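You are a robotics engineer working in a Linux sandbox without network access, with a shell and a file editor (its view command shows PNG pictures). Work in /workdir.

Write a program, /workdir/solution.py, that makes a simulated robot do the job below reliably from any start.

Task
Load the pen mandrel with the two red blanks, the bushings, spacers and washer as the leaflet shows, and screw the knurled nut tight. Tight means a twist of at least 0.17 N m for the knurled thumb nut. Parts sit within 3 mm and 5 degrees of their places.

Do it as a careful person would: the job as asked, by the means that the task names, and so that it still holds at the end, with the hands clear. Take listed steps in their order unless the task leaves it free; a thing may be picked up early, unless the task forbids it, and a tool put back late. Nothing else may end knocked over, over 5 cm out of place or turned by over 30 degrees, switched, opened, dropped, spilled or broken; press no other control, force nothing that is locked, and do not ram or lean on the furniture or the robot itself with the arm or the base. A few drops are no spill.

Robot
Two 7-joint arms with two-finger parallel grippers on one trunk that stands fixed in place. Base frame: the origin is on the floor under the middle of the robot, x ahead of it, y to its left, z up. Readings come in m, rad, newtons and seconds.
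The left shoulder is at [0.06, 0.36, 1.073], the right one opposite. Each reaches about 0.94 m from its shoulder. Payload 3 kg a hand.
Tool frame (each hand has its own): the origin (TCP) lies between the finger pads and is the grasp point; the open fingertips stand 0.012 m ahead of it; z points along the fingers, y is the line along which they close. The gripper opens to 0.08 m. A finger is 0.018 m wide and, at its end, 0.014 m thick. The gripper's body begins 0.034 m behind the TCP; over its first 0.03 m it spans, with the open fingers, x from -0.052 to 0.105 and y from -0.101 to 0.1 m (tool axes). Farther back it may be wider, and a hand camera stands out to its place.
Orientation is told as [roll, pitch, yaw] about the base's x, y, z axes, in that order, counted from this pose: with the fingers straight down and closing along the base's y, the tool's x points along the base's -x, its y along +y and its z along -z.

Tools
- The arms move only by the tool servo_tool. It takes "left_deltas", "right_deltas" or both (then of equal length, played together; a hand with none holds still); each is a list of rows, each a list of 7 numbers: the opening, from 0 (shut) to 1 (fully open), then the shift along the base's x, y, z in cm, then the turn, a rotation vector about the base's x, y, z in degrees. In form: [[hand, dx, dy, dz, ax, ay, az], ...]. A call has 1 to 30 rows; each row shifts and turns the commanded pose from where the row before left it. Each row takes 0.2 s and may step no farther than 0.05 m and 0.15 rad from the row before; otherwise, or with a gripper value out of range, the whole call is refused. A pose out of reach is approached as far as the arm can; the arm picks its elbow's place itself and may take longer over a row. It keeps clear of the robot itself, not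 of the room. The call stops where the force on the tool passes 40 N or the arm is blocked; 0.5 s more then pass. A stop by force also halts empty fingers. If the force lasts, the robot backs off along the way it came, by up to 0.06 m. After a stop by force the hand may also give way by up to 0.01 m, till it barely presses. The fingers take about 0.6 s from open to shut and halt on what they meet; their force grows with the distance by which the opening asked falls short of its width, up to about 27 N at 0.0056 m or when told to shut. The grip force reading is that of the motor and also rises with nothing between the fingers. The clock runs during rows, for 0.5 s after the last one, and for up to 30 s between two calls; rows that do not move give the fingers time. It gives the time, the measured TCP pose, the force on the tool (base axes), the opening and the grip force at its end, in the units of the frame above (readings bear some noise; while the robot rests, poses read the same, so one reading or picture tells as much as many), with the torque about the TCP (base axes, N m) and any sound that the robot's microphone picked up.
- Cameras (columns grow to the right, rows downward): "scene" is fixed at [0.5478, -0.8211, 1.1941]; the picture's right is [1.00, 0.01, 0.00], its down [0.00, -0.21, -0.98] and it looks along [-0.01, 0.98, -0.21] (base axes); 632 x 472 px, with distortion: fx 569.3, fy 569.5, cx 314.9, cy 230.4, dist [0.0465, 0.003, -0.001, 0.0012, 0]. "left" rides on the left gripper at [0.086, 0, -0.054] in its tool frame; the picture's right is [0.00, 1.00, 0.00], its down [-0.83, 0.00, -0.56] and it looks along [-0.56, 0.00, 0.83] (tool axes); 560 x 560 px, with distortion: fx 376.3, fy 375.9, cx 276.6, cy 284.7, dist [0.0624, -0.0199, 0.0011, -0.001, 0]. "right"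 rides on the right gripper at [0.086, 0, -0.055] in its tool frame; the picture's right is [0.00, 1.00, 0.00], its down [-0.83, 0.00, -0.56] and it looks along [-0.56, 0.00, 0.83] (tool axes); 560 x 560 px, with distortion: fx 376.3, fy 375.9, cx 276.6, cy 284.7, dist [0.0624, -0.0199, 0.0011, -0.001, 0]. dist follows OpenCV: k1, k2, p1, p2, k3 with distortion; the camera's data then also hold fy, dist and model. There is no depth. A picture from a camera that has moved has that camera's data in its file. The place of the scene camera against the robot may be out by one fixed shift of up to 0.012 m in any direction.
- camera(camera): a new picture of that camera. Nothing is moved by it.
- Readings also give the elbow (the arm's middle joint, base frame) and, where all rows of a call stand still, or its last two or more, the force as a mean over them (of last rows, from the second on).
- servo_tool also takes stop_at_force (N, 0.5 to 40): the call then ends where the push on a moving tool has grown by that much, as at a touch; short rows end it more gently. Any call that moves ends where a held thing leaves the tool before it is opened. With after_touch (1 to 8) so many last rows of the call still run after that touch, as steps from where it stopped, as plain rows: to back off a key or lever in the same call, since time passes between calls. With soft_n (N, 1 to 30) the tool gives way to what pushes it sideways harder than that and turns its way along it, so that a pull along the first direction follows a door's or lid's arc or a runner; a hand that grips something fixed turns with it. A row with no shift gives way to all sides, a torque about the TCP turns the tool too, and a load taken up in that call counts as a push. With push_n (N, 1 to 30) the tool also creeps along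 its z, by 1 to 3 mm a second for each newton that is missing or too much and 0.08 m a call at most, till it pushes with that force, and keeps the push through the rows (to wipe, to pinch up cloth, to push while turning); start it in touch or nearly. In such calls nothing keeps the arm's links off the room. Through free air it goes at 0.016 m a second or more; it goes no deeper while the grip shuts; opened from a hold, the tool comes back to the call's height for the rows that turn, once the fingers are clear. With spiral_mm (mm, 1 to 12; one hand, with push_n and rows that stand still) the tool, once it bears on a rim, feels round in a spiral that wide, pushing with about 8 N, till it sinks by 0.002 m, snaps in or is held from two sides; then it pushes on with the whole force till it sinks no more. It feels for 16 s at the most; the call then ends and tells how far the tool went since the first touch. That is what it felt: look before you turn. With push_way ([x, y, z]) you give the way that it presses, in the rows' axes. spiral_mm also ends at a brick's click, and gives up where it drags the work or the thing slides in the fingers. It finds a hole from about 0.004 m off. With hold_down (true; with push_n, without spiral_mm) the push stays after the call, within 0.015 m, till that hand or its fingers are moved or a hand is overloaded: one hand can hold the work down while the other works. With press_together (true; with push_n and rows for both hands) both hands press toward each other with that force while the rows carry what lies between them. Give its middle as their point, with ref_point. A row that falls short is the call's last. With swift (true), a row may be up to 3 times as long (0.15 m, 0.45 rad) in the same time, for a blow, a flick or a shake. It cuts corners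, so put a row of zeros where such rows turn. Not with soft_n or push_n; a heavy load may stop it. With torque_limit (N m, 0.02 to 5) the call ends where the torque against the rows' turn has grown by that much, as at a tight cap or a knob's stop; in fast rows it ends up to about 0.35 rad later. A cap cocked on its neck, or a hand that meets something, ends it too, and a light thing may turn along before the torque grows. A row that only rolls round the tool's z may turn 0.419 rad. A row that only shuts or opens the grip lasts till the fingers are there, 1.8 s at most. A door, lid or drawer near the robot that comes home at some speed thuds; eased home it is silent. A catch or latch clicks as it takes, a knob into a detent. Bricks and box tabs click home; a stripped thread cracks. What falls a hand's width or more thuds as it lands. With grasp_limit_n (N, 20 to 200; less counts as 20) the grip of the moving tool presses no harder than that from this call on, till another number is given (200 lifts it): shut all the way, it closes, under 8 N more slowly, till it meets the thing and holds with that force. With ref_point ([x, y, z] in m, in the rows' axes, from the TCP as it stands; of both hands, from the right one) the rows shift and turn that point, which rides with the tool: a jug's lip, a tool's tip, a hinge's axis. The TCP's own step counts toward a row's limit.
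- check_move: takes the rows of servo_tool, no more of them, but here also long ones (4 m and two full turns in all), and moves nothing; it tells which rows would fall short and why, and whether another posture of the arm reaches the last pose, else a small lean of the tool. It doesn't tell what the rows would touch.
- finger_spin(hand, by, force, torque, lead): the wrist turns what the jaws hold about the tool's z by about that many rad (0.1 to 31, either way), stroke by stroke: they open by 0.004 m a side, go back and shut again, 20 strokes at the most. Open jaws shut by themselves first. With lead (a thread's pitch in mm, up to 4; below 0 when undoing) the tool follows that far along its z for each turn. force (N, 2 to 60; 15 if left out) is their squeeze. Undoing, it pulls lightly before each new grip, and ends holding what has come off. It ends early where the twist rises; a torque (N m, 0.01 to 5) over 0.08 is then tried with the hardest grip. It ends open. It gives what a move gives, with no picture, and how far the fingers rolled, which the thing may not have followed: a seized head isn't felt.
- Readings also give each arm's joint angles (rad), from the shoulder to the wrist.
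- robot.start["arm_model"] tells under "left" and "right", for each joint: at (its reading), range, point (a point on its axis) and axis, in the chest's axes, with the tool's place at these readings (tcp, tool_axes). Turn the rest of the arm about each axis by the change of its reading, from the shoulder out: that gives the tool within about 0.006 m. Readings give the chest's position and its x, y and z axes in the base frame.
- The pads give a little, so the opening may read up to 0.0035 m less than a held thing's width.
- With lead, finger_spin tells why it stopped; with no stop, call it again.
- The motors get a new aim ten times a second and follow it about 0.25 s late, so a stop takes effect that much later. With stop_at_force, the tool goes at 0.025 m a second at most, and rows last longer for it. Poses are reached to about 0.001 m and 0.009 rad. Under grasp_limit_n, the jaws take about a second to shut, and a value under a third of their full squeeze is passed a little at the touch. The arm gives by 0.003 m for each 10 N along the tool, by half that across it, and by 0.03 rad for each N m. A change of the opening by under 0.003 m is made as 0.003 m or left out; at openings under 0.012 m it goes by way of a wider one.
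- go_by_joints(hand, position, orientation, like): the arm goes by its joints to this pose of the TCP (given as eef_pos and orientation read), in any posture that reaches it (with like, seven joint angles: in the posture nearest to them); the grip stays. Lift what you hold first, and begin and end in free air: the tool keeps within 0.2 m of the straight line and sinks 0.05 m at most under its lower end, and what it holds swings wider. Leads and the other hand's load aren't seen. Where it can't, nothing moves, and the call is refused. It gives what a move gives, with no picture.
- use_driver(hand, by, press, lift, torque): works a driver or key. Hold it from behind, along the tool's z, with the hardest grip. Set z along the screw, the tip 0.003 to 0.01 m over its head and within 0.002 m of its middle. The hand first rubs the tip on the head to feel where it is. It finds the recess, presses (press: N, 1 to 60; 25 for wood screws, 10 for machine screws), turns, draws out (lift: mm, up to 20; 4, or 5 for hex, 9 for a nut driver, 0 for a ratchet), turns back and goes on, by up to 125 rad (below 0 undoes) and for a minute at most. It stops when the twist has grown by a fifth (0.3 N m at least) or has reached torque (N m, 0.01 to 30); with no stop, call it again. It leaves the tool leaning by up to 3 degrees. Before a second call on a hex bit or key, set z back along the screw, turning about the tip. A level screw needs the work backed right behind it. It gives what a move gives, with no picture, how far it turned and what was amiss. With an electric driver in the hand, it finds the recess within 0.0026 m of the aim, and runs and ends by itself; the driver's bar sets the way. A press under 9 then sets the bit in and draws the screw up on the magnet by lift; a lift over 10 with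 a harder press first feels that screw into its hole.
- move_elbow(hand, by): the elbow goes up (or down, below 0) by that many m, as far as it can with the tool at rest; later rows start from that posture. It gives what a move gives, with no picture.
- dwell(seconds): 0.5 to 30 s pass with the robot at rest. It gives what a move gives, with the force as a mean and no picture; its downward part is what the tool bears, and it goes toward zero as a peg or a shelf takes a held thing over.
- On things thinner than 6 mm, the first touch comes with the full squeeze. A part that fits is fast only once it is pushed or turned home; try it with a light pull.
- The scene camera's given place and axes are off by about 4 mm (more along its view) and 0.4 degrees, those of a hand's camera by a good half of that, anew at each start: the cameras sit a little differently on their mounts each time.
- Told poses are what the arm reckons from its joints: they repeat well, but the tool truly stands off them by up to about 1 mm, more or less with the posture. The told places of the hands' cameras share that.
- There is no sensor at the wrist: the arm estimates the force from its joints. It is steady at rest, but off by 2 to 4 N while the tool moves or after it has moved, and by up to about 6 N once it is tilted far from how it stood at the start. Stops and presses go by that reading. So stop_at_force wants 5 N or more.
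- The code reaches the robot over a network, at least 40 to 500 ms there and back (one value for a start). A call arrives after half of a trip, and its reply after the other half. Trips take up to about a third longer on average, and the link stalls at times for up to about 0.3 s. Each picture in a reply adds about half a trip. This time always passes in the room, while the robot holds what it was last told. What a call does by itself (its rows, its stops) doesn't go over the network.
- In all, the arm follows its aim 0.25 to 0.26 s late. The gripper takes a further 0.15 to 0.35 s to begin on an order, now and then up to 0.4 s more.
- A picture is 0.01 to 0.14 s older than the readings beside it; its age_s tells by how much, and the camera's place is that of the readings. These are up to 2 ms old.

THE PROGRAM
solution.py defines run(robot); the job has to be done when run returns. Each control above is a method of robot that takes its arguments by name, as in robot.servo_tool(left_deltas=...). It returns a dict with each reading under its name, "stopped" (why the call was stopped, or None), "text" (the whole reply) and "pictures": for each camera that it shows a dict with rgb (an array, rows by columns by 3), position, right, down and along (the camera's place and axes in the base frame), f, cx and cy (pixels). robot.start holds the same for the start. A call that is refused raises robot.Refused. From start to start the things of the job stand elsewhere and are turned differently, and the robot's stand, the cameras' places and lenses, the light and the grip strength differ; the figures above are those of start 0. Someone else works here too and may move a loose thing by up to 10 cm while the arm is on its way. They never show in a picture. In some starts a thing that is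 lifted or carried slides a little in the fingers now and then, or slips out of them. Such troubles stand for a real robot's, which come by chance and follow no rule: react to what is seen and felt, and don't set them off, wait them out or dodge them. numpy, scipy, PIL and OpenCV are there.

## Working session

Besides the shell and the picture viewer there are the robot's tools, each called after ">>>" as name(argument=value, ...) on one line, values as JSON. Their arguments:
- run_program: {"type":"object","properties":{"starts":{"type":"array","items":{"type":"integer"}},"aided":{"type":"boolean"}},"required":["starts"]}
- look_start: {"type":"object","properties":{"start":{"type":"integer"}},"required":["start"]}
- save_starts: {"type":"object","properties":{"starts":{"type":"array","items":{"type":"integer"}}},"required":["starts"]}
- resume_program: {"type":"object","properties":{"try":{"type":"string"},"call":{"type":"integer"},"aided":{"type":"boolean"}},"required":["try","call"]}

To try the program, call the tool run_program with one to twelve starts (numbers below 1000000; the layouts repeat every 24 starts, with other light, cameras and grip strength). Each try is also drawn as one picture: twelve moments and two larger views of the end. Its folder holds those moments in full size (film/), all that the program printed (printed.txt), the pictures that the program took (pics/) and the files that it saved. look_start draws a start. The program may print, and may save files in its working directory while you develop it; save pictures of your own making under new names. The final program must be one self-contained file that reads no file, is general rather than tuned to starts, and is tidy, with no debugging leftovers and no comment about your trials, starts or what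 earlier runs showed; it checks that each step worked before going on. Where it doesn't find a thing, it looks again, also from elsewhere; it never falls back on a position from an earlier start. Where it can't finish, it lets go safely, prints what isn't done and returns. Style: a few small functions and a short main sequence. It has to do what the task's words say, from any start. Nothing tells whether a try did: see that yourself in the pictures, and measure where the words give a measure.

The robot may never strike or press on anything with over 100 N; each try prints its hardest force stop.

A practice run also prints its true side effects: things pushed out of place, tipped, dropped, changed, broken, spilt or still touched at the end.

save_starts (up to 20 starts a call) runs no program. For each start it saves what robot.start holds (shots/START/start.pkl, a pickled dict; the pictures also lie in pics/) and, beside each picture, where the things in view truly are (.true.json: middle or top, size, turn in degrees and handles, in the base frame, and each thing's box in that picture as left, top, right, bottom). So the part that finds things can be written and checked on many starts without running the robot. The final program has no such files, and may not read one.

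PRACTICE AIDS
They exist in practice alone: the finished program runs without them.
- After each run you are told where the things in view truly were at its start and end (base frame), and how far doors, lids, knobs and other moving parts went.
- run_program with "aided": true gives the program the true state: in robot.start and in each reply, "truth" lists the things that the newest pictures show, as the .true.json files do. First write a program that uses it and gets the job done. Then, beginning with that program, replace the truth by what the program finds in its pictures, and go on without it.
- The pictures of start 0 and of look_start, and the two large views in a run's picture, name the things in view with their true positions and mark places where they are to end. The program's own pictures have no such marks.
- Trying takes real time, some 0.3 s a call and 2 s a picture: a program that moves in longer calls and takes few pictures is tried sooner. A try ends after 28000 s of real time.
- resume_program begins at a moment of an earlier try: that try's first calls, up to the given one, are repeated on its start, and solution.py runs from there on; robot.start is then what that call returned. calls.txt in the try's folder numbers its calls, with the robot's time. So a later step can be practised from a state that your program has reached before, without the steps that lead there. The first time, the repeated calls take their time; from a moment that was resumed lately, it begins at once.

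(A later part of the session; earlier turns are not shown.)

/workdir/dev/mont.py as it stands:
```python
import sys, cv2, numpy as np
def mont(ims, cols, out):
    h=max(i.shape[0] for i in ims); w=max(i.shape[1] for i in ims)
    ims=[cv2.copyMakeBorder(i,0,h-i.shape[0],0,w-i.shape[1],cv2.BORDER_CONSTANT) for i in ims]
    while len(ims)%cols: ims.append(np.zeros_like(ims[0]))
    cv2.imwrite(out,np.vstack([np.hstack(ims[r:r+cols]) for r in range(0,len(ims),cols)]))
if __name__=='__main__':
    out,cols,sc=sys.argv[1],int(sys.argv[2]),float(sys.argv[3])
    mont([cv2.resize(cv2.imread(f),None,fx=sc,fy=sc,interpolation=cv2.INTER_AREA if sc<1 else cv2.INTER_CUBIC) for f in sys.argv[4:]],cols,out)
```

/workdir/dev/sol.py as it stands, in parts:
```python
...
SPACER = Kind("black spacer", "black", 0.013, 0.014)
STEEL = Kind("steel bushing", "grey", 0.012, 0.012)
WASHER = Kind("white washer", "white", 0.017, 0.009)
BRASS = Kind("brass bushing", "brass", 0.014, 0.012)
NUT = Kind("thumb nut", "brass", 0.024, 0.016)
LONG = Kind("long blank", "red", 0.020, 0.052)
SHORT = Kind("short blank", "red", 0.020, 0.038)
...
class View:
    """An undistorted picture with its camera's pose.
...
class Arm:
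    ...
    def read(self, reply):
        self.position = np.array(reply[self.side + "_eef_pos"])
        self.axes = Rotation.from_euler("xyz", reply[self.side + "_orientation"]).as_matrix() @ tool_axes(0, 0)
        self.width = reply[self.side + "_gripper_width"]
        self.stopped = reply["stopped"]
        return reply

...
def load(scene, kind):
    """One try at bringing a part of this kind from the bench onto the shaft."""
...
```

```bash
cd /workdir && cat dev/p5.py dev/debug.py dev/t_plan.py dev/util.py
```

```text
# ---------------------------------------------------------------- what stands where

class Scene:
    """The fixed things, the loose parts and what is on the shaft so far."""

    def __init__(self, arms):
        self.arms, self.parts, self.loaded, self.surveys = arms, [], [], 0
        self.shaft = self.leaflet = self.yaw = self.inside = None

    def stack_top(self):
        return COLLAR + sum(kind.length for kind in self.loaded)

    def make_way(self, arm):
        for other in self.arms:
            if other is not arm:
                other.park()

    def survey(self):
        """Pictures of the whole work place from both hands, each time from slightly other places."""
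        nudge = 0.03 * np.array([np.sin(2 * self.surveys), np.sin(4.5 * self.surveys), 0])
        views = []
        for arm in self.arms:
            self.make_way(arm)
            arm.rise()
            arm.opening, shots = OPEN, []
            for x, y in ((0.45, 0.1), (0.67, 0.1), (0.67, 0.3), (0.45, 0.33)):
                arm.travel(np.array([x, -y * arm.inward, 1.15]) + nudge, 0.0, np.radians(-15))
                shots.append((arm.look(), pad_outline(arm.width) @ arm.axes.T + arm.position))
            if not self.surveys:
                arm.shift, arm.tint = camera_shift(shots), wood_tint([view for view, _ in shots])
            views += [View(view.picture, arm.shift, arm.tint) for view, _ in shots]
        self.surveys += 1
        return views

    def explore(self):
        views = []
        for _ in range(3):
            views += self.survey()
            self.shaft = find_shaft(views)
            self.leaflet = None if self.shaft is None else find_leaflet(views, self.shaft)
            if self.leaflet is not None and self.measure_mandrel():
                self.inside = find_bench(views, self.shaft, self.leaflet[3])
                return self.list_parts(views)
        raise Setback("the mandrel and its leaflet were not found within reach")

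    def measure_mandrel(self):
        """Each arm that reaches the shaft finds its tip for itself, which cancels that arm's own errors."""
        above = at_height(self.shaft, TRAVEL)
        for arm in self.arms[::-1]:
            bearing = arm.bearing(above)
            if arm.spare_reach(above + 0.015 * UP, tool_axes(bearing, 0)) < 0:
                continue
            self.make_way(arm)
            arm.travel(above, bearing - 0.9, 0.0)
            views = []
            for swing in (-0.9, -0.3, 0.3, 0.9):
                arm.move(at_height(self.shaft, TIP + 0.006), bearing + swing)
                views.append(arm.look())
            tip, fit = fit_tip(views, self.shaft)
            if fit > 0.2:
                self.shaft, self.yaw = tip[:2], fit_block(views, tip[:2], self.leaflet[3])
                arm.tip = tip
                arm.tip_heading = min(arm.headings(tip, self.yaw, np.pi / 2), key=lambda h: abs(h - bearing))
        return self.yaw is not None

    def from_block(self, xy):
        """The level distance to the mandrel's foot; below zero on it."""
        return (np.abs((xy - self.shaft) @ turn("z", self.yaw)[:2, :2]) - np.array(BLOCK[:2]) / 2).max(-1)

    def from_leaflet(self, xy):
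        back, aside = np.moveaxis((xy - self.leaflet[:2]) @ turn("z", self.leaflet[3])[:2, :2], -1, 0)
        return np.maximum(-back, np.minimum(np.abs(aside) - LEAFLET[1] / 2 - 0.005 - 0.3 * back, 0.22 - back))

    def list_parts(self, views):
        reached = np.min([np.linalg.norm(GRID - arm.shoulder[:2], axis=-1) for arm in self.arms], 0) < 0.92
        on_block = self.from_block(GRID) < 0
        found = find_parts(views, BENCH, reached & (self.inside > 0.003) & (self.from_leaflet(GRID) > 0.003) & ~on_block)
        found += find_parts(views, BENCH + BLOCK[2], on_block & (np.linalg.norm(GRID - self.shaft, axis=-1) > 0.016))
        self.parts, wanted = [], ORDER[len(self.loaded):]
        for _, part in sorted(found, key=lambda pair: -pair[0]):
            if part.kind in wanted:
                wanted.remove(part.kind)
                self.parts.append(part)

    def obstacles(self, spared):
        """Points on everything that a hand could meet, but for the spared part."""
        depth, width, height = LEAFLET
        face = lattice(np.linspace(0, 1, 30), np.linspace(-0.5, 0.5, 42))
        sole = lattice(np.linspace(0, 0.225, 30), (-width / 2, width / 2), [0.002])
        leaflet = np.concatenate([face[:, [0, 1, 0]] * LEAFLET, sole])
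        mandrel = [lattice(np.linspace(-0.5, 0.5, 12), np.linspace(-0.5, 0.5, 18), (0.5, 1)) * BLOCK]
        mandrel += [ring(0.003, z, 6) for z in np.linspace(BLOCK[2], TIP - BENCH, 25)]
        mandrel += [ring(0.014, z, 10) for z in np.linspace(BLOCK[2], self.stack_top() - BENCH, 12)]
        points = [leaflet @ turn("z", self.leaflet[3]).T + self.leaflet[:3],
                  np.concatenate(mandrel) @ turn("z", self.yaw).T + (*self.shaft, BENCH)]
        for part in self.parts:
            if part is not spared:
                points.append(part.in_world(np.linspace(part.rims()[0], part.rims()[-1], 4)).reshape(-1, 3))
        return np.concatenate(points)


# ---------------------------------------------------------------- planning

Grip = namedtuple("Grip", "arm heading tilt merit")


def jaws_for(kind):
    return kind.width + 0.012


def grip_point(part, tilt):
    """Where the TCP goes to take a part: near its top, with the fingertips just clear of the ground."""
    heights = part.in_world(part.rims())[..., 2]
    lowest = heights.min() + 0.0018 + FINGERTIP * np.cos(tilt) + 0.009 * abs(np.sin(tilt))
    return at_height(part.pose, max(lowest, heights.max() - 0.008))


def rate(arm, position, heading, tilt, kind, obstacles):
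    """The room (m, 0.012 at most) for the hand at this pose and on its way down to it; below 0 if it can't be."""
    axes = tool_axes(heading, tilt)
    if arm.spare_reach(position, axes) < 0:
        return -1
    room = 0.012
    for z in np.linspace(position[2], TRAVEL, 5)[:-1]:
        if room > 0:
            waypoint = arm.within_reach(at_height(position, z), heading, tilt)
            room = min(room, arm.room(waypoint, axes, jaws_for(kind), obstacles))
    return room


def grips(scene, part, arms, tilts):
    """The ways to take a part, best first."""
    obstacles, found = scene.obstacles(part), []
    period = np.pi / 2 if part.kind.colour == "red" else np.radians(10)
    for arm, tilt in itertools.product(arms, tilts):
        position = grip_point(part, tilt)
        for heading in arm.headings(position, part.pose[3], period):
            room = rate(arm, position, heading, tilt, part.kind, obstacles)
            if room > 0:
                effort = abs(heading - arm.bearing(position)) + 8 * abs(tilt) + 4 * np.linalg.norm(arm.position - position)
                found.append(Grip(arm, heading, tilt, room - 0.001 * effort))
    return sorted(found, key=lambda grip: -grip.merit)


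def loading_grips(scene, part):
    """Upright grips by the arms that reach the shaft."""
    return grips(scene, part, [arm for arm in scene.arms if arm.tip is not None], [0.0])


def free_places(scene, part):
    """Open places on the bench near the mandrel, best first."""
    cells, inside = GRID[::12, ::12].reshape(-1, 2), scene.inside[::12, ::12].ravel()
    gaps = [inside - 0.01, scene.from_block(cells), scene.from_leaflet(cells)]
    gaps += [np.linalg.norm(cells - other.pose[:2], axis=1) - other.kind.length / 2
             for other in scene.parts if other is not part]
    gap = np.min(gaps, 0)
    merit = np.minimum(gap, 0.05) - 0.08 * np.linalg.norm(cells - part.pose[:2], axis=1)
    return [cells[i] for i in np.argsort(-merit) if gap[i] > 0.022 and np.linalg.norm(cells[i] - scene.shaft) < 0.33]


def plan_shift(scene, part):
    """A grip, a place and a heading that bring a part to where it can be taken upright."""
    obstacles, tried = scene.obstacles(part), set()
    for grip in grips(scene, part, scene.arms, np.radians([0, 10, -10, 20, -20, 30, 40])):
        if (grip.arm, grip.tilt) in tried:
            continue
        tried.add((grip.arm, grip.tilt))
        for xy in free_places(scene, part):
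            there = resting(part.kind, xy, 0, 0, BENCH)
            position = grip_point(there, grip.tilt)
            headings = sorted(grip.arm.headings(position, grip.heading, np.pi / 6), key=lambda h: abs(h - grip.heading))
            heading = next((h for h in headings if rate(grip.arm, position, h, grip.tilt, part.kind, obstacles) > 0.004), None)
            if heading is not None and any(
                    rate(arm, grip_point(there, 0) + off, h, 0, part.kind, obstacles) > 0.006
                    for arm in scene.arms if arm.tip is not None for h in arm.headings(position, heading, np.pi / 2)
                    for off in [0.006 * turn("z", arm.bearing(position))[:, 0]]):
                return grip, xy, heading
    raise Setback(f"no hand has room to take the {part.kind.name}")


# ---------------------------------------------------------------- handling

def pick(scene, part, grip):
    """Takes the part, looking again on the way down. Gives its middle in the tool frame."""
    arm, heading, tilt, _ = grip
    scene.make_way(arm)
    arm.rise()
    arm.opening = jaws_for(part.kind)
    arm.travel(at_height(part.pose, TRAVEL), heading, tilt)
    seen, views = part, []
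    for height in (0.1, 0.045, 0.0):
        views.append(arm.look())
        seen, fit = fit_part(seen, views[-1:])
        if fit < 0.45 or np.linalg.norm(seen.pose[:2] - part.pose[:2]) > 0.008:
            raise Setback(f"the {part.kind.name} is no longer where it was")
        heading = grip.heading + seen.pose[3] - part.pose[3]
        aim = arm.within_reach(grip_point(seen, tilt) + height * UP, heading, tilt) if height else grip_point(seen, tilt)
        arm.move(aim, heading, stop_at_force=15 if height else 9)
    views.append(arm.look())
    seen, fit = fit_part(seen, views[1:], 0.0)
    held = (seen.pose[:3] - arm.position) @ arm.axes * (1, 0, 1)
    arm.set_opening(0.0)
    if not holds(arm, part.kind):
        raise Setback(f"the fingers did not close on the {part.kind.name}")
    scene.parts = [other for other in scene.parts if other is not part]
    return held


def holds(arm, kind):
    return abs(arm.width - kind.width) < 0.002


def shift(scene, part):
    """Moves a part that no upright hand can bring to the shaft to a better place."""
    grip, xy, heading = plan_shift(scene, part)
    arm, there = grip.arm, resting(part.kind, xy, heading, 0, BENCH)
    position = there.pose[:3] - tool_axes(heading, grip.tilt) @ pick(scene, part, grip)
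    arm.travel(at_height(position, TRAVEL + part.kind.length / 2), heading, grip.tilt)
    arm.move(position + 0.01 * UP, stop_at_force=15)
    arm.try_move(position, step=0.002, stop_at_force=8)
    arm.set_opening(jaws_for(part.kind))
    scene.parts.append(there)


def thread(scene, arm, kind, held):
    """Brings the held part over the shaft's tip and lowers it until the shaft is well inside it."""
    axes = tool_axes(arm.tip_heading, 0)
    touch = arm.tip + kind.length / 2 * UP - axes @ held
    depth = 0.009 if kind is NUT else min(touch[2] - TIP + 0.02, TIP - scene.stack_top() - 0.002)
    arm.travel(touch + 0.022 * UP, arm.tip_heading, 0.0)
    for x, y in [(0, 0), (1.3, 0), (-1.3, 0), (0, 1.3), (0, -1.3), (2.6, 0), (-2.6, 0)]:
        aim = touch + axes @ (x, y, 0) / 1000
        for height in (0.010, 0.004):
            arm.move(aim + height * UP, step=0.004, stop_at_force=12)
        arm.look()
        if not holds(arm, kind):
            raise Setback(f"the {kind.name} slipped from the fingers")
        if arm.try_move(aim - 0.004 * UP, step=0.0015, stop_at_force=8):
            arm.try_move(at_height(arm.position, aim[2] - depth), step=0.001 if kind is NUT else 0.003, stop_at_force=8)
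            return
    raise Setback(f"the {kind.name} did not go onto the shaft")


def load(scene, kind):
    """One try at bringing a part of this kind from the bench onto the shaft."""
    for _ in range(4):
        parts = [part for part in scene.parts if part.kind is kind]
        if not parts:
            raise Setback(f"no {kind.name} is to be seen")
        ways = [(grip, part) for part in parts for grip in loading_grips(scene, part)[:1]]
        if ways:
            break
        shift(scene, parts[0])
    else:
        raise Setback(f"the {kind.name} can't be taken upright")
    grip, part = max(ways, key=lambda way: way[0].merit)
    arm = grip.arm
    held = pick(scene, part, grip)
    arm.look()
    thread(scene, arm, kind, held)
    if kind is NUT:
        for _ in range(6):
            reply = arm.read(arm.robot.finger_spin(hand=arm.side, by=31, lead=1.0, torque=0.3))
            if reply["stopped"]:
                break
        arm.heading = reply[arm.side + "_orientation"][2]
    arm.set_opening(jaws_for(kind))
    arm.look()
    arm.rise()


def run(robot):
    scene = Scene([Arm(robot, "right"), Arm(robot, "left")])
    try:
        scene.explore()
        for kind in ORDER:
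            for attempt in range(3):
                try:
                    load(scene, kind)
                    break
                except Setback as why:
                    print(why)
                    for arm in scene.arms:
                        arm.set_opening(max(arm.opening, arm.width + 0.01) if arm.opening < OPEN else OPEN)
                    scene.list_parts(scene.survey())
            scene.loaded.append(kind)
    except Setback as why:
        print("Not done:", why)
    for arm in scene.arms:
        arm.park()


# ================= DEV ONLY
import pickle as _pk, time as _tm
np.set_printoptions(suppress=True, linewidth=200)
_LOG = open('dbg.txt', 'w'); _S = dict(t=0, n=0, truth=None, tag='', k=0)
_PICS = open('pics.pkl', 'wb')
def _p(*a): print(f"[{_S['n']} {_S['t']}]", *a, file=_LOG, flush=True)
def _f(x):
    if isinstance(x, Part): return f"<{x.kind.name} {x.pose[:3].round(4)} {np.degrees(x.pose[3]):.1f} lean {np.degrees(x.lean):.0f}>"
    if isinstance(x, Kind): return x.name
    if isinstance(x, Arm): return x.side
    if isinstance(x, Grip): return f"<{x.arm.side} h{np.degrees(x.heading):.0f} t{np.degrees(x.tilt):.0f} m{x.merit*1000:.1f}>"
    if isinstance(x, (Scene, View)): return ''
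    if isinstance(x, (list, tuple)): return '(' + ' '.join(_f(y) for y in x).strip() + ')'
    if isinstance(x, np.ndarray): return str(x.round(4))
    if isinstance(x, (float, np.floating)): return f"{x:.3f}"
    return str(x)
def _wrap(name, tag=False, quiet=None):
    if name not in globals(): return
    f = globals()[name]
    def g(*a, **k):
        if quiet and _S.get(quiet): return f(*a, **k)
        if tag: _S['tag'] = name + ' ' + _f(a); _p('>', _S['tag'])
        _S[name] = 1
        try: r = f(*a, **k)
        except Setback as e: _p('SETBACK in', name, str(e)[:170]); raise
        finally: _S[name] = 0
        _p(' ', name, '=', _f(r)); return r
    globals()[name] = g
for _n in ('pick', 'thread', 'shift', 'tighten', 'put_down', 'square_up'): _wrap(_n, True)
for _n in ('fit_tip', 'fit_block', 'camera_shift', 'plan_shift', 'find_parts', 'in_hand', 'seated', 'twist', 'blank_turn', 'find_shaft'): _wrap(_n)
_wrap('fit_part', quiet='find_parts')
_look = Arm.look
def _lk(self):
    v = _look(self)
    _pk.dump(dict(side=self.side, pos=self.position, axes=self.axes, width=self.width, pic=v.picture, shift=self.shift, tint=self.tint, tag=_S['tag'], truth=_S['truth'], n=_S['n'], tip=self.tip), _PICS); _PICS.flush()
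    return v
Arm.look = _lk
_tmv = Arm.try_move
def _tv(self, position, *a, **k):
    r = _tmv(self, position, *a, **k)
    if not r or _S['tag'].startswith('thread'): _p('   move', self.side, r, self.position, 'err', ((self.position - position) * 1000).round(1), _S['r'][self.side + '_wrist_force'], (self.stopped or '')[:110])
    return r
Arm.try_move = _tv
class _R:
    def __init__(s, r): s._r = r; s.start = r.start; s.Refused = r.Refused
    def __getattr__(s, n):
        def call(**k):
            if n == 'finger_spin' and SKIP_SPIN: k['by'] = 0.3
            r = getattr(s._r, n)(**k); _S['n'] += 1; _S['t'] = r.get('time_s', _S['t']); _S['truth'] = r.get('truth')
            if 'time_s' in r: _S['r'] = r
            if 'heard' in r: _p('   heard', r['heard'])
            for key in r:
                if 'reach' in key: _p('   ', key, r[key])
            if n == 'finger_spin':
                _p('   spin', r[k['hand'] + '_eef_pos'], r[k['hand'] + '_orientation'], r.get('fingers rolled'), r['stopped'])
                if SKIP_SPIN: r['stopped'] = 'skipped'
            return r
        return call
_run = run
def run(robot):
    t = _tm.time(); _run(_R(robot)); _p('END real', round(_tm.time() - t), 'cpu', round(_tm.process_time()))
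import sys,time,pickle,json,types; sys.path.insert(0,'dev')
import util as U
exec(open('dev/sol.py').read())
R=pickle.load(open('tmp/fixed.pkl','rb'))
def mock(i):
    s,log=U.survey(i); sh,p,lf=R[i]; rb=types.SimpleNamespace(start=s)
    sc=Scene([Arm(rb,'right'),Arm(rb,'left')]); sc.shaft=p; sc.leaflet=lf; sc.yaw=lf[3]
    sc.inside=find_bench([View(l[4],*sh[l[0]]) for l in log],p,lf[3])
    for a in sc.arms:
        if a.spare_reach(at_height(p,TRAVEL+.015),tool_axes(0,0))>0: a.tip=at_height(p,TIP)
    for t in json.load(open(f'shots/{i}/pics/000_scene.true.json'))['things']:
        for k in set(ORDER):
            if abs(t['size'][2]-k.length)+abs(t['size'][0]-k.width)<1e-4: sc.parts.append(resting(k,t['centre'][:2],np.radians(t['yaw'])*(k.colour=='red'),0,BENCH))
    return sc
if __name__=='__main__':
  for i in range(12):
    sc=mock(i); t0=time.time(); out=[]
    for k in ORDER:
        parts=[p for p in sc.parts if p.kind is k]
        ways=[(g,p) for p in parts for g in loading_grips(sc,p)[:1]]
        if ways:
            g,p=max(ways,key=lambda w:w[0].merit); out.append(f"{g.arm.side[0]}{np.degrees(g.heading):.0f}/{g.merit*1000:.0f}")
        else:
            p=parts[0]
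            try: g,xy,h=plan_shift(sc,p)[:3]; out.append(f"[{k.name[:5]} {g.arm.side[0]}{np.degrees(g.heading):.0f} t{np.degrees(g.tilt):.0f}/{g.merit*1000:.0f} {p.pose[:2]}->{xy.round(2)}]")
            except Setback as e: out.append('FAIL')
        sc.parts=[q for q in sc.parts if q is not p]; sc.loaded.append(k)
    print(i,[a.side[0] for a in sc.arms if a.tip is not None],round(time.time()-t0),*out)
import sys, json, glob, os; sys.path.insert(0,'/workdir/dev')
from base import *
from mont import mont
def load(f):
    p=json.load(open(f.replace('.png','.json'))); p['rgb']=cv2.imread(f)[...,::-1].copy(); return p
def survey(i):
    s=pickle.load(open(f'/workdir/shots/{i}/start.pkl','rb'))
    log=pickle.load(open(f'/workdir/runs/006_start{i}/log.pkl','rb'))
    return s,log
```

>>> run_program(starts=[0,1,4], aided=true)

```text
start 0: the program ran to its end; ended at 488 s after 276 calls; force stops 0; side effects: none; picture: runs/008_start0/film.png
truly, at the start (base frame, m): black spacer middle [0.657, -0.04, 0.807], turned 26.0 degrees; steel bushing middle [0.482, 0.139, 0.806], turned -26.0 degrees; long drilled blank middle [0.392, 0.193, 0.826], turned -122.0 degrees; brass bushing middle [0.718, -0.157, 0.806], turned 40.0 degrees; short drilled blank middle [0.437, 0.201, 0.819], turned 40.0 degrees; steel bushing middle [0.483, 0.08, 0.806], turned -52.0 degrees; black spacer middle [0.704, -0.064, 0.807], turned -155.0 degrees; thick white washer middle [0.528, 0.116, 0.804], turned -89.0 degrees; knurled thumb nut middle [0.631, -0.075, 0.808], turned -71.0 degrees
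truly, at the end (base frame, m): black spacer middle [0.601, 0.035, 0.987], turned 49.0 degrees; steel bushing middle [0.601, 0.035, 0.974], turned -39.0 degrees; long drilled blank middle [0.601, 0.035, 0.892], turned -148.0 degrees; brass bushing middle [0.601, 0.035, 0.924], turned 52.0 degrees; short drilled blank middle [0.601, 0.036, 0.949], turned 46.0 degrees; steel bushing middle [0.601, 0.035, 0.86], turned -47.0 degrees; black spacer middle [0.601, 0.035, 0.847], turned -124.0 degrees; thick white washer middle [0.601, 0.035, 0.998], turned -153.0 degrees; knurled thumb nut middle [0.601, 0.035, 1.017], turned -92.0 degrees
truly, parts that move: start button slides from 0 (shut) to 4 (open) mm: -0 at the start, -0 to -0 on the way, -0 at the end
the black spacer is no longer where it was

start 1: the program crashed; ended at 115 s after 65 calls; force stops 0; side effects: none; picture: runs/008_start1/film.png
truly, at the start (base frame, m): black spacer middle [0.487, 0.032, 0.807], turned 89.0 degrees; steel bushing middle [0.4, 0.169, 0.806], turned -15.0 degrees; long drilled blank middle [0.507, 0.294, 0.826], turned -46.0 degrees; brass bushing middle [0.434, 0.259, 0.806], turned -65.0 degrees; short drilled blank middle [0.431, 0.128, 0.819], turned -159.0 degrees; steel bushing middle [0.298, 0.283, 0.806], turned 149.0 degrees; black spacer middle [0.624, 0.037, 0.807], turned -80.0 degrees; thick white washer middle [0.592, 0.019, 0.804], turned 22.0 degrees; knurled thumb nut middle [0.739, -0.178, 0.808], turned 135.0 degrees
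truly, at the end (base frame, m): black spacer middle [0.53, 0.106, 0.847], turned 79.0 degrees; steel bushing middle [0.4, 0.169, 0.806], turned -15.0 degrees; long drilled blank middle [0.507, 0.294, 0.826], turned -46.0 degrees; brass bushing middle [0.434, 0.259, 0.806], turned -65.0 degrees; short drilled blank middle [0.431, 0.128, 0.819], turned -159.0 degrees; steel bushing middle [0.298, 0.283, 0.806], turned 149.0 degrees; black spacer middle [0.624, 0.037, 0.807], turned -80.0 degrees; thick white washer middle [0.592, 0.019, 0.804], turned 22.0 degrees; knurled thumb nut middle [0.739, -0.178, 0.808], turned 135.0 degrees; mandrel leaflet middle [0.76, 0.143, 0.923], turned -50.0 degrees
truly, parts that move: start button slides from 0 (shut) to 4 (open) mm: -0 at the start, -0 to -0 on the way, -0 at the end; stop button slides from 0 (shut) to 4 (open) mm: -0 at the start, -0 to -0 on the way, -0 at the end; direction switch turns from 0 (shut) to 80 (open) degrees: 0 at the start, 0 to 0 on the way, 0 at the end
the right hand did not get to its aim: out of reach
Not done: the right hand did not get to its aim: out of reach
Traceback (most recent call last):
  File "solution.py", line 922, in run
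    t = _tm.time(); _run(_R(robot)); _p('END real', round(_tm.time() - t), 'cpu', round(_tm.process_time()))
                    ~~~~^^^^^^^^^^^
  File "solution.py", line 859, in run
    arm.park()
    ~~~~~~~~^^
  File "solution.py", line 543, in park
    self.travel(self.home, 0.0, 0.0)
    ~~~~~~~~~~~^^^^^^^^^^^^^^^^^^^^^
  File "solution.py", line 538, in travel
    self.rise(min(position[2], TRAVEL + 0.03))
    ~~~~~~~~~^^^^^^^^^^^^^^^^^^^^^^^^^^^^^^^^^
  File "solution.py", line 534, in rise
    self.move(self.within_reach(at_height(self.position, z), self.heading, self.tilt), step=0.02)
    ~~~~~~~~~^^^^^^^^^^^^^^^^^^^^^^^^^^^^^^^^^^^^^^^^^^^^^^^^^^^^^^^^^^^^^^^^^^^^^^^^^^^^^^^^^^^^
  File "solution.py", line 489, in move
    raise Setback(f"the {self.side} hand did not get to its aim: {self.stopped or 'out of reach'}")
<run_path>.Setback: the right hand did not get to its aim: out of reach

start 4: the program ran to its end; ended at 501 s after 286 calls; force stops 0; side effects: none; picture: runs/008_start4/film.png
truly, at the start (base frame, m): black spacer middle [0.851, -0.101, 0.807], turned 38.0 degrees; steel bushing middle [0.48, 0.165, 0.806], turned -136.0 degrees; long drilled blank middle [0.458, 0.236, 0.826], turned 166.0 degrees; brass bushing middle [0.526, 0.051, 0.806], turned -6.0 degrees; short drilled blank middle [0.585, 0.112, 0.819], turned -90.0 degrees; steel bushing middle [0.618, -0.003, 0.806], turned 130.0 degrees; black spacer middle [0.638, -0.04, 0.807], turned -88.0 degrees; thick white washer middle [0.583, 0.022, 0.804], turned -24.0 degrees; knurled thumb nut middle [0.772, -0.04, 0.808], turned -46.0 degrees
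truly, at the end (base frame, m): black spacer middle [0.672, 0.036, 0.987], turned 58.0 degrees; long drilled blank middle [0.672, 0.036, 0.892], turned 134.0 degrees; brass bushing middle [0.672, 0.036, 0.924], turned -29.0 degrees; short drilled blank middle [0.672, 0.035, 0.949], turned -132.0 degrees; steel bushing middle [0.672, 0.036, 0.974], turned 118.0 degrees; black spacer middle [0.672, 0.036, 0.847], turned -119.0 degrees; thick white washer middle [0.672, 0.036, 0.998], turned -20.0 degrees; knurled thumb nut middle [0.672, 0.036, 1.017], turned -34.0 degrees
```

```bash
cd /workdir && cut -c1-200 runs/008_start0/dbg.txt | head -70; echo; cut -c1-220 runs/008_start1/dbg.txt | tail -32
```

```text
[9 11.2]   camera_shift = [-0.0022  0.003   0.0016]
[18 23.9]   camera_shift = [ 0.0013  0.0044 -0.0026]
[18 23.9]   find_shaft = [0.602 0.036]
[27 38.4]   fit_tip = ([0.6012 0.0354 1.0167] 0.464)
[27 38.4]   fit_block = 0.784
[38 55.8]   fit_tip = ([0.6009 0.0352 1.017 ] 0.488)
[38 55.8]   fit_block = 0.795
[38 55.8]   find_parts = ((0.819 <long blank [0.3907 0.1929 0.826 ] -30.1 lean 0>) (0.744 <short blank [0.4358 0.2015 0.819 ] 37.7 lean 0>) (1.099 <thumb nut [ 0.6299 -0.0756  0.808 ] 0.0 lean 0>) (0.
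[38 55.8]   find_parts = ()
[38 55.8] > shift (<black spacer [ 0.7027 -0.0647  0.807 ] 0.0 lean 0>)
[38 55.8]   plan_shift = (<right h90 t10 m7.8> [ 0.724 -0.074] 1.571)
[38 55.8] > pick (<black spacer [ 0.7027 -0.0647  0.807 ] 0.0 lean 0> <right h90 t10 m7.8>)
[41 71.5]   fit_part = (<black spacer [ 0.7046 -0.0635  0.807 ] 0.0 lean 0> 1.029)
[43 78.2]   fit_part = (<black spacer [ 0.704  -0.0628  0.807 ] 0.0 lean 0> 1.071)
[45 81.6]   fit_part = (<black spacer [ 0.7081 -0.0609  0.807 ] 0.0 lean 0> 0.046)
[45 81.6] SETBACK in pick the black spacer is no longer where it was
[45 81.6] SETBACK in shift the black spacer is no longer where it was
[67 113.3]   find_parts = ((0.735 <short blank [0.4362 0.2014 0.819 ] 38.5 lean 0>) (0.806 <long blank [0.3909 0.1932 0.826 ] 59.6 lean 0>) (1.095 <thumb nut [ 0.6298 -0.0757  0.808 ] 0.0 lean 0>) (1.
[67 113.3]   find_parts = ()
[67 113.3] > pick (<black spacer [ 0.7957 -0.0746  0.807 ] 0.0 lean 0> <right h50 t0 m5.9>)
[70 129.4]   fit_part = (<black spacer [ 0.7975 -0.0741  0.807 ] 0.0 lean 0> 0.923)
[72 136.1]   fit_part = (<black spacer [ 0.7978 -0.0731  0.807 ] 0.0 lean 0> 0.735)
[74 139.5]   fit_part = (<black spacer [ 0.7981 -0.0727  0.807 ] 0.0 lean 0> 0.889)
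[76 142.7]   fit_part = (<black spacer [ 0.798  -0.0729  0.807 ] 0.0 lean 0> 0.587)
[77 144.5]   pick = [0.0003 0.     0.0065]
[78 144.5] > thread (right black spacer [0.0003 0.     0.0065])
[79 146.3]    move right True [ 0.7988 -0.0734  0.8738] err [ 0.3 -0.4  0.2] [-1.0, 0.1, -0.7] 
[80 149.0]    move right True [ 0.7798 -0.0802  1.0525] err [-0.4  0.4  0. ] [2.0, -0.2, -0.7] 
[81 151.3]    move right True [0.6011 0.0346 1.0533] err [-0.  -0.8  0.8] [2.5, -0.6, -0.9] 
[82 152.9]    move right True [0.6011 0.0357 1.04  ] err [-0.   0.3 -0.5] [1.0, 2.0, 0.1] 
[83 154.2]    move right True [0.6015 0.0356 1.0342] err [ 0.4  0.2 -0.3] [0.8, 1.9, -0.2] 
[85 156.8]    move right True [0.6011 0.0357 1.0275] err [-0.   0.3  1. ] [1.8, 0.8, 2.3] 
[86 158.2]    move right False [0.602  0.0363 1.0264] err [ 0.9  0.6 30.4] [1.8, 2.3, -1.2] stopped in row 3 (right hand): the force on the tool changed by as much as was asked; the commanded pose now
[86 158.2]   thread = None
[87 159.6]    heard thud
[89 161.2]    move right True [0.6005 0.0358 1.0508] err [-0.2  0.  -0.2] [2.1, 0.4, 0.6] 
[89 161.2] > pick (<steel bushing [0.4821 0.0799 0.806 ] 0.0 lean 0> <right h40 t0 m10.8>)
[91 163.7]   fit_part = (<steel bushing [0.4835 0.0793 0.806 ] 0.0 lean 0> 1.127)
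[93 170.4]   fit_part = (<steel bushing [0.4841 0.0802 0.806 ] 0.0 lean 0> 1.274)
[95 173.8]   fit_part = (<steel bushing [0.484  0.0804 0.806 ] 0.0 lean 0> 1.250)
[97 176.8]   fit_part = (<steel bushing [0.484  0.0804 0.806 ] 0.0 lean 0> 1.170)
[98 178.6]   pick = [-0.0001 -0.      0.0075]
[99 178.6] > thread (right steel bushing [-0.0001 -0.      0.0075])
[100 180.4]    move right True [0.4839 0.0807 0.8732] err [ 0.2  0.1 -0.4] [-0.3, -0.9, 0.1] 
[101 183.1]    move right True [0.4834 0.0812 1.0522] err [-0.5  0.5 -0.3] [0.4, 0.4, -2.7] 
[102 184.8]    move right True [0.6014 0.0347 1.0531] err [ 0.6 -0.4  0.6] [1.1, 1.8, 0.0] 
[103 186.5]    move right True [0.6013 0.0346 1.0401] err [ 0.5 -0.5 -0.4] [0.5, -0.1, -0.2] 
[104 187.8]    move right True [0.6005 0.0353 1.035 ] err [-0.3  0.2  0.5] [0.4, 0.3, -0.1] 
[106 190.1]    move right True [0.6008 0.036  1.0264] err [-0.   0.9 -0.1] [1.6, 1.8, 0.0] 
[107 193.3]    move right True [0.6015 0.0359 0.9953] err [ 0.7 -0.1 -0.7] [0.7, 0.8, 1.1] 
[107 193.3]   thread = None
[108 194.7]    heard thud
[110 196.5]    move right True [0.6011 0.0357 1.0519] err [-0.4 -0.2  0.9] [0.5, -0.7, -2.3] 
[110 196.5] > pick (<long blank [0.3909 0.1932 0.826 ] 59.6 lean 0> <right h60 t0 m10.6>)
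[112 199.2]   fit_part = (<long blank [0.3922 0.193  0.826 ] 58.1 lean 0> 1.089)
[114 204.7]   fit_part = (<long blank [0.3924 0.194  0.826 ] 58.1 lean 0> 1.199)
[116 208.1]   fit_part = (<long blank [0.3922 0.1943 0.826 ] 58.1 lean 0> 1.231)
[118 211.2]   fit_part = (<long blank [0.3924 0.1944 0.826 ] 57.7 lean 0> 1.195)
[119 213.0]   pick = [ 0.0002 -0.      0.0177]
[120 213.0] > thread (right long blank [ 0.0002 -0.      0.0177])
[121 214.8]    move right True [0.3919 0.1945 0.9037] err [-0.1 -0.4 -0.3] [-1.1, 0.2, -2.0] 
[122 217.5]    move right True [0.392  0.1943 1.0818] err [ 0.1 -0.2  0.8] [1.0, 0.9, -0.6] 
[123 220.0]    move right True [0.6015 0.0357 1.0817] err [ 0.4  0.3 -1. ] [-1.3, 1.7, -0.3] 
[124 221.5]    move right True [0.6002 0.0349 1.0706] err [-0.9 -0.5 -0.1] [0.3, 1.4, -1.6] 
[125 222.8]    move right True [0.6018 0.0352 1.0647] err [ 0.7 -0.2  0. ] [-0.8, 1.4, -0.1] 
[127 225.2]    move right True [0.6014 0.0361 1.0577] err [0.3 0.7 1. ] [0.2, 0.6, 2.2] 
[128 226.4]    move right False [0.6018 0.0367 1.057 ] err [ 0.4  0.6 61. ] [0.5, 2.3, 0.6] stopped in row 3 (right hand): the force on the tool changed by as much as was asked; the commanded pose now
[128 226.4]   thread = None
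[129 227.9]    heard thud
[130 227.9] > pick (<brass bushing [ 0.7168 -0.1577  0.806 ] 0.0 lean 0> <right h20 t0 m10.6>)

[18 25.4]   find_shaft = [0.532 0.106]
[27 40.0]   fit_tip = ([0.5302 0.1062 1.0163] 0.636)
[27 40.0]   fit_block = 0.792
[38 57.4]   fit_tip = ([0.531  0.106  1.0155] 0.544)
[38 57.4]   fit_block = 0.782
[38 57.4]   find_parts = ((0.973 <long blank [0.5074 0.2945 0.826 ] 44.8 lean 0>) (0.814 <short blank [0.4321 0.1279 0.819 ] 19.9 lean 0>) (0.911 <thumb nut [ 0.7408 -0.1797  0.808 ] 0.0 lean 0>) (1.086 <brass bushing [0
[38 57.4]   find_parts = ()
[38 57.4] > pick (<black spacer [0.4887 0.0318 0.807 ] 0.0 lean 0> <right h60 t0 m10.8>)
[41 73.7]   fit_part = (<black spacer [0.4883 0.0318 0.807 ] 0.0 lean 0> 1.082)
[43 80.5]   fit_part = (<black spacer [0.4879 0.0316 0.807 ] 0.0 lean 0> 1.027)
[45 84.0]   fit_part = (<black spacer [0.4877 0.0316 0.807 ] 0.0 lean 0> 0.885)
[47 87.1]   fit_part = (<black spacer [0.4879 0.0317 0.807 ] 0.0 lean 0> 0.763)
[48 89.1]   pick = [-0.0003 -0.      0.0061]
[49 89.1] > thread (right black spacer [-0.0003 -0.      0.0061])
[50 90.9]    move right True [0.4872 0.0308 0.8735] err [ 0.2 -1.   0.2] [0.2, -0.6, -0.3] 
[51 93.7]    move right True [0.4874 0.031  1.0513] err [0.2 0.2 0.7] [1.8, -1.1, -0.7] 
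[52 95.2]    move right True [0.5302 0.106  1.0502] err [-0.5  0.2 -0.4] [0.0, 0.2, -0.3] 
[53 96.7]    move right True [0.5313 0.1062 1.0388] err [0.6 0.4 0.2] [0.1, 0.3, -0.3] 
[54 98.2]    move right True [0.531  0.1055 1.0323] err [ 0.3 -0.3 -0.3] [0.0, 0.2, 0.8] 
[56 100.7]    move right True [0.5308 0.1055 1.0243] err [ 0.1 -0.3 -0.3] [-0.4, 1.4, 0.1] 
[57 103.6]    move right True [0.5306 0.1058 0.9964] err [-0.2  0.3  0.4] [1.9, 3.4, 1.1] 
[57 103.6]   thread = None
[58 105.2]    heard thud
[60 107.0]    move right True [0.531  0.1054 1.0513] err [0.3 0.2 0.3] [-0.2, 0.0, -0.5] 
[60 107.0] > pick (<steel bushing [0.2977 0.2833 0.806 ] 0.0 lean 0> <right h70 t0 m10.5>)
[61 109.9]     right hand out of reach, approached as far as the arm can row 7 (row 7: the arm would meet the other arm; short by 0.014 m and 0.017 rad)
[61 109.9]    move right False [0.36   0.236  1.0507] err [ 62.3 -47.3  -0.3] [-0.7, 1.1, 0.1] 
[61 109.9] SETBACK in pick the right hand did not get to its aim: out of reach
[64 114.0]     right hand out of reach, approached as far as the arm can row 1 (row 1: the arm would meet the other arm; short by 0.015 m and 0.017 rad)
[64 114.0]    move right False [0.36   0.2358 1.0509] err [ -0.2   0.1 -30.1] [-0.5, 1.1, 0.7] 
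[65 114.9]     right hand out of reach, approached as far as the arm can row 1 (row 1: the arm would meet the other arm; short by 0.015 m and 0.017 rad)
[65 114.9]    move right False [0.3601 0.2358 1.0508] err [  0.1   0.  -30.2] [-0.6, 0.9, 0.7] 
```

View /workdir/runs/008_start1/film.png

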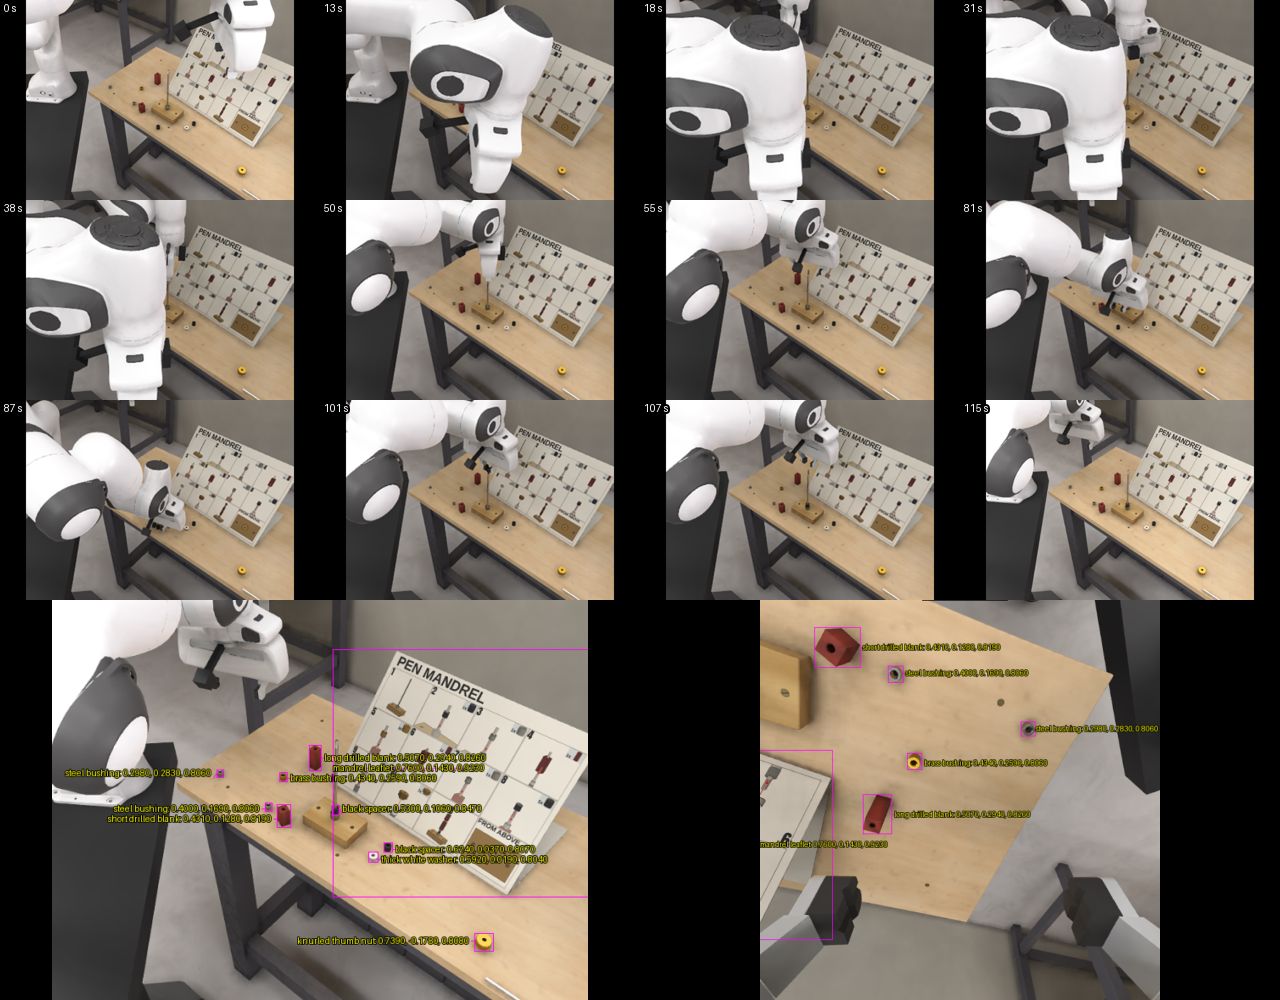

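```bash
cd /workdir && cat > dev/rl.py <<'EOF'
import sys,pickle,glob; sys.path.insert(0,'/workdir/dev')
from mont import mont
exec(open('/workdir/dev/sol.py').read())
np.set_printoptions(suppress=True, linewidth=200, precision=4)
def pics(run):
    out=[]
    with open(f'/workdir/runs/{run}/pics.pkl','rb') as f:
        while True:
            try: out.append(pickle.load(f))
            except Exception: break
    return out
def V(p): return View(p['pic'],p['shift'],p['tint'])
NAMES={'black spacer':SPACER,'steel bushing':STEEL,'long drilled blank':LONG,'brass bushing':BRASS,'short drilled blank':SHORT,'thick white washer':WASHER,'knurled thumb nut':NUT}
EOF
python3 - <<'EOF'
exec(open('dev/rl.py').read())
P=pics('008_start0')
print(len(P)); print(P[20]['truth'])
for i,p in enumerate(P): print(i,p['n'],p['side'][0],p['tag'][:30],p['pos'][2], end=' | ')
EOF
grep -h "move right False\|move left False" runs/008_start4/dbg.txt runs/008_start0/dbg.txt | cut -c1-110
```

```text
94
[{'name': 'black spacer', 'centre': [0.657, -0.04, 0.807], 'size': [0.013, 0.013, 0.014], 'yaw': 26.0, 'tilt': 0, 'foot_top_z': [0.8, 0.814]}, {'name': 'steel bushing', 'centre': [0.482, 0.139, 0.806], 'size': [0.012, 0.012, 0.012], 'yaw': -26.0, 'tilt': 0, 'foot_top_z': [0.8, 0.812]}, {'name': 'long drilled blank', 'centre': [0.392, 0.193, 0.826], 'size': [0.02, 0.02, 0.052], 'yaw': -122.0, 'tilt': 0, 'foot_top_z': [0.8, 0.852]}, {'name': 'brass bushing', 'centre': [0.718, -0.157, 0.806], 'size': [0.014, 0.014, 0.012], 'yaw': 40.0, 'tilt': 0, 'foot_top_z': [0.8, 0.812]}, {'name': 'short drilled blank', 'centre': [0.437, 0.201, 0.819], 'size': [0.02, 0.02, 0.038], 'yaw': 40.0, 'tilt': 0, 'foot_top_z': [0.8, 0.838]}, {'name': 'steel bushing', 'centre': [0.483, 0.08, 0.806], 'size': [0.012, 0.012, 0.012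], 'yaw': -52.0, 'tilt': 0, 'foot_top_z': [0.8, 0.812]}, {'name': 'black spacer', 'centre': [0.797, -0.074, 0.807], 'size': [0.013, 0.013, 0.014], 'yaw': -153.0, 'tilt': 0, 'foot_top_z': [0.8, 0.814]}, {'name': 'thick white washer', 'centre': [0.528, 0.116, 0.804], 'size': [0.017, 0.017, 0.009], 'yaw': -89.0, 'tilt': 0, 'foot_top_z': [0.8, 0.809]}, {'name': 'knurled thumb nut', 'centre': [0.631, -0.075, 0.808], 'size': [0.024, 0.024, 0.016], 'yaw': -71.0, 'tilt': 0, 'foot_top_z': [0.8, 0.816]}, {'name': 'mandrel leaflet', 'centre': [0.793, 0.114, 0.923], 'size': [0.42, 0.223, 0.245], 'yaw': -43.0, 'tilt': 0, 'foot_top_z': [0.8, 1.045]}, {'name': 'long hex key', 'centre': [0.834, -0.368, 0.803], 'size': [0.14, 0.036, 0.008], 'yaw': -46.0, 'tilt': 0, 'foot_top_z': [0.799, 0.807]}]
0 3 r  1.1499 | 1 5 r  1.1497 | 2 7 r  1.1501 | 3 9 r  1.15 | 4 12 l  1.1496 | 5 14 l  1.1509 | 6 16 l  1.1494 | 7 18 l  1.1502 | 8 21 l  1.0228 | 9 23 l  1.0222 | 10 25 l  1.0223 | 11 27 l  1.0223 | 12 32 r  1.0226 | 13 34 r  1.0214 | 14 36 r  1.0222 | 15 38 r  1.0222 | 16 41 r pick (<black spacer [ 0.7027 - 1.0511 | 17 43 r pick (<black spacer [ 0.7027 - 0.9151 | 18 45 r pick (<black spacer [ 0.7027 - 0.8596 | 19 52 r pick (<black spacer [ 0.7027 - 1.1512 | 20 54 r pick (<black spacer [ 0.7027 - 1.1493 | 21 56 r pick (<black spacer [ 0.7027 - 1.15 | 22 58 r pick (<black spacer [ 0.7027 - 1.1502 | 23 61 l pick (<black spacer [ 0.7027 - 1.15 | 24 63 l pick (<black spacer [ 0.7027 - 1.1497 | 25 65 l pick (<black spacer [ 0.7027 - 1.1503 | 26 67 l pick (<black spacer [ 0.7027 - 1.1506 | 27 70 r pick (<black spacer [ 0.7957 - 1.0496 | 28 72 r pick (<black spacer [ 0.7957 - 0.9146 | 29 74 r pick (<black spacer [ 0.7957 - 0.8591 | 30 76 r pick (<black spacer [ 0.7957 - 0.8135 | 31 78 r pick (<black spacer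 [ 0.7957 - 0.8136 | 32 84 r thread (right black spacer [0. 1.0342 | 33 88 r thread (right black spacer [0. 1.0267 | 34 91 r pick (<steel bushing [0.4821 0 1.0509 | 35 93 r pick (<steel bushing [0.4821 0 0.9137 | 36 95 r pick (<steel bushing [0.4821 0 0.8593 | 37 97 r pick (<steel bushing [0.4821 0 0.8135 | 38 99 r pick (<steel bushing [0.4821 0 0.8136 | 39 105 r thread (right steel bushing [- 1.035 | 40 109 r thread (right steel bushing [- 0.9953 | 41 112 r pick (<long blank [0.3909 0.19 1.0508 | 42 114 r pick (<long blank [0.3909 0.19 0.9437 | 43 116 r pick (<long blank [0.3909 0.19 0.8894 | 44 118 r pick (<long blank [0.3909 0.19 0.8437 | 45 120 r pick (<long blank [0.3909 0.19 0.844 | 46 126 r thread (right long blank [ 0.0 1.0647 | 47 130 r thread (right long blank [ 0.0 1.0572 | 48 132 r pick (<brass bushing [ 0.7168  1.051 | 49 134 r pick (<brass bushing [ 0.7168  0.9143 | 50 136 r pick (<brass bushing [ 0.7168  0.8588 | 51 138 r pick (<brass bushing [ 0.7168  0.8139 | 52 140 r pick (<brass bushing [ 0.7168  0.8141 | 53 146 r thread (right brass bushing [- 1.035 | 54 150 r thread (right brass bushing [- 1.0126 | 55 153 r pick (<short blank [0.4362 0.2 1.0506 | 56 155 r pick (<short blank [0.4362 0.2 0.9305 | 57 157 r pick (<short blank [0.4362 0.2 0.875 | 58 159 r pick (<short blank [0.4362 0.2 0.83 | 59 161 r pick (<short blank [0.4362 0.2 0.8302 | 60 167 r thread (right short blank [0.0 1.0513 | 61 171 r thread (right short blank [0.0 1.0048 | 62 174 r pick (<steel bushing [0.4802 0 1.0516 | 63 176 r pick (<steel bushing [0.4802 0 0.9132 | 64 178 r pick (<steel bushing [0.4802 0 0.8592 | 65 180 r pick (<steel bushing [0.4802 0 0.8136 | 66 182 r pick (<steel bushing [0.4802 0 0.8136 | 67 188 r thread (right steel bushing [  1.035 | 68 192 r thread (right steel bushing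 [  0.996 | 69 195 r pick (<black spacer [ 0.6559 - 1.0511 | 70 197 r pick (<black spacer [ 0.6559 - 0.9146 | 71 199 r pick (<black spacer [ 0.6559 - 0.8606 | 72 201 r pick (<black spacer [ 0.6559 - 0.8152 | 73 212 r pick (<black spacer [ 0.7   -0 1.051 | 74 214 r pick (<black spacer [ 0.7   -0 0.9133 | 75 216 r pick (<black spacer [ 0.7   -0 0.8593 | 76 218 r pick (<black spacer [ 0.7   -0 0.8141 | 77 220 r pick (<black spacer [ 0.7   -0 0.8138 | 78 226 r thread (right black spacer [ 0 1.0349 | 79 230 r thread (right black spacer [ 0 0.9961 | 80 233 r pick (<white washer [0.5273 0. 1.0504 | 81 235 r pick (<white washer [0.5273 0. 0.9139 | 82 237 r pick (<white washer [0.5273 0. 0.8592 | 83 239 r pick (<white washer [0.5273 0. 0.8137 | 84 241 r pick (<white washer [0.5273 0. 0.8138 | 85 247 r thread (right white washer [ 0 1.0349 | 86 251 r thread (right white washer [ 0 1.0269 | 87 254 r pick (<thumb nut [ 0.6298 -0.0 1.0507 | 88 256 r pick (<thumb nut [ 0.6298 -0.0 0.9145 | 89 258 r pick (<thumb nut [ 0.6298 -0.0 0.8583 | 90 260 r pick (<thumb nut [ 0.6298 -0.0 0.8136 | 91 262 r pick (<thumb nut [ 0.6298 -0.0 0.8137 | 92 268 r thread (right thumb nut [ 0.   1.0345 | 93 273 r thread (right thumb nut [ 0.   1.0272 | [57 96.0]    move right False [0.6716 0.0357 1.0129] err [ 0.6  0.2 16.9] [3.0, -0.8, 1.3] stopped in row 7 (r
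[122 200.5]    move left False [0.6716 0.0358 1.0125] err [-0.1  0.1 16.5] [-1.3, -3.1, -2.1] stopped in row 7
[221 383.9]    move right False [0.6723 0.036  1.0225] err [ 0.5  0.2 25.7] [3.3, 2.0, -2.9] stopped in row 4 
[280 488.3]    move right False [0.6723 0.0359 1.0224] err [0.9 0.2 1.6] [3.2, 1.2, 0.0] stopped in row 5 (rig
[86 158.2]    move right False [0.602  0.0363 1.0264] err [ 0.9  0.6 30.4] [1.8, 2.3, -1.2] stopped in row 3 (
[128 226.4]    move right False [0.6018 0.0367 1.057 ] err [ 0.4  0.6 61. ] [0.5, 2.3, 0.6] stopped in row 3 (
[148 260.1]    move right False [0.6009 0.0352 1.0124] err [ 0.6  0.9 16.4] [0.4, 0.1, -0.7] stopped in row 8 
[169 296.0]    move right False [0.6019 0.0361 1.0047] err [0.9 0.  8.7] [0.2, 1.8, -0.9] stopped in row 15 (r
[249 441.8]    move right False [0.6018 0.0348 1.0267] err [ 0.4 -0.6 16. ] [2.1, 1.0, 1.6] stopped in row 3 (
[270 475.0]    move right False [0.6014 0.0356 1.0271] err [0.2 0.4 5.5] [0.7, 0.2, 1.6] stopped in row 7 (rig
```

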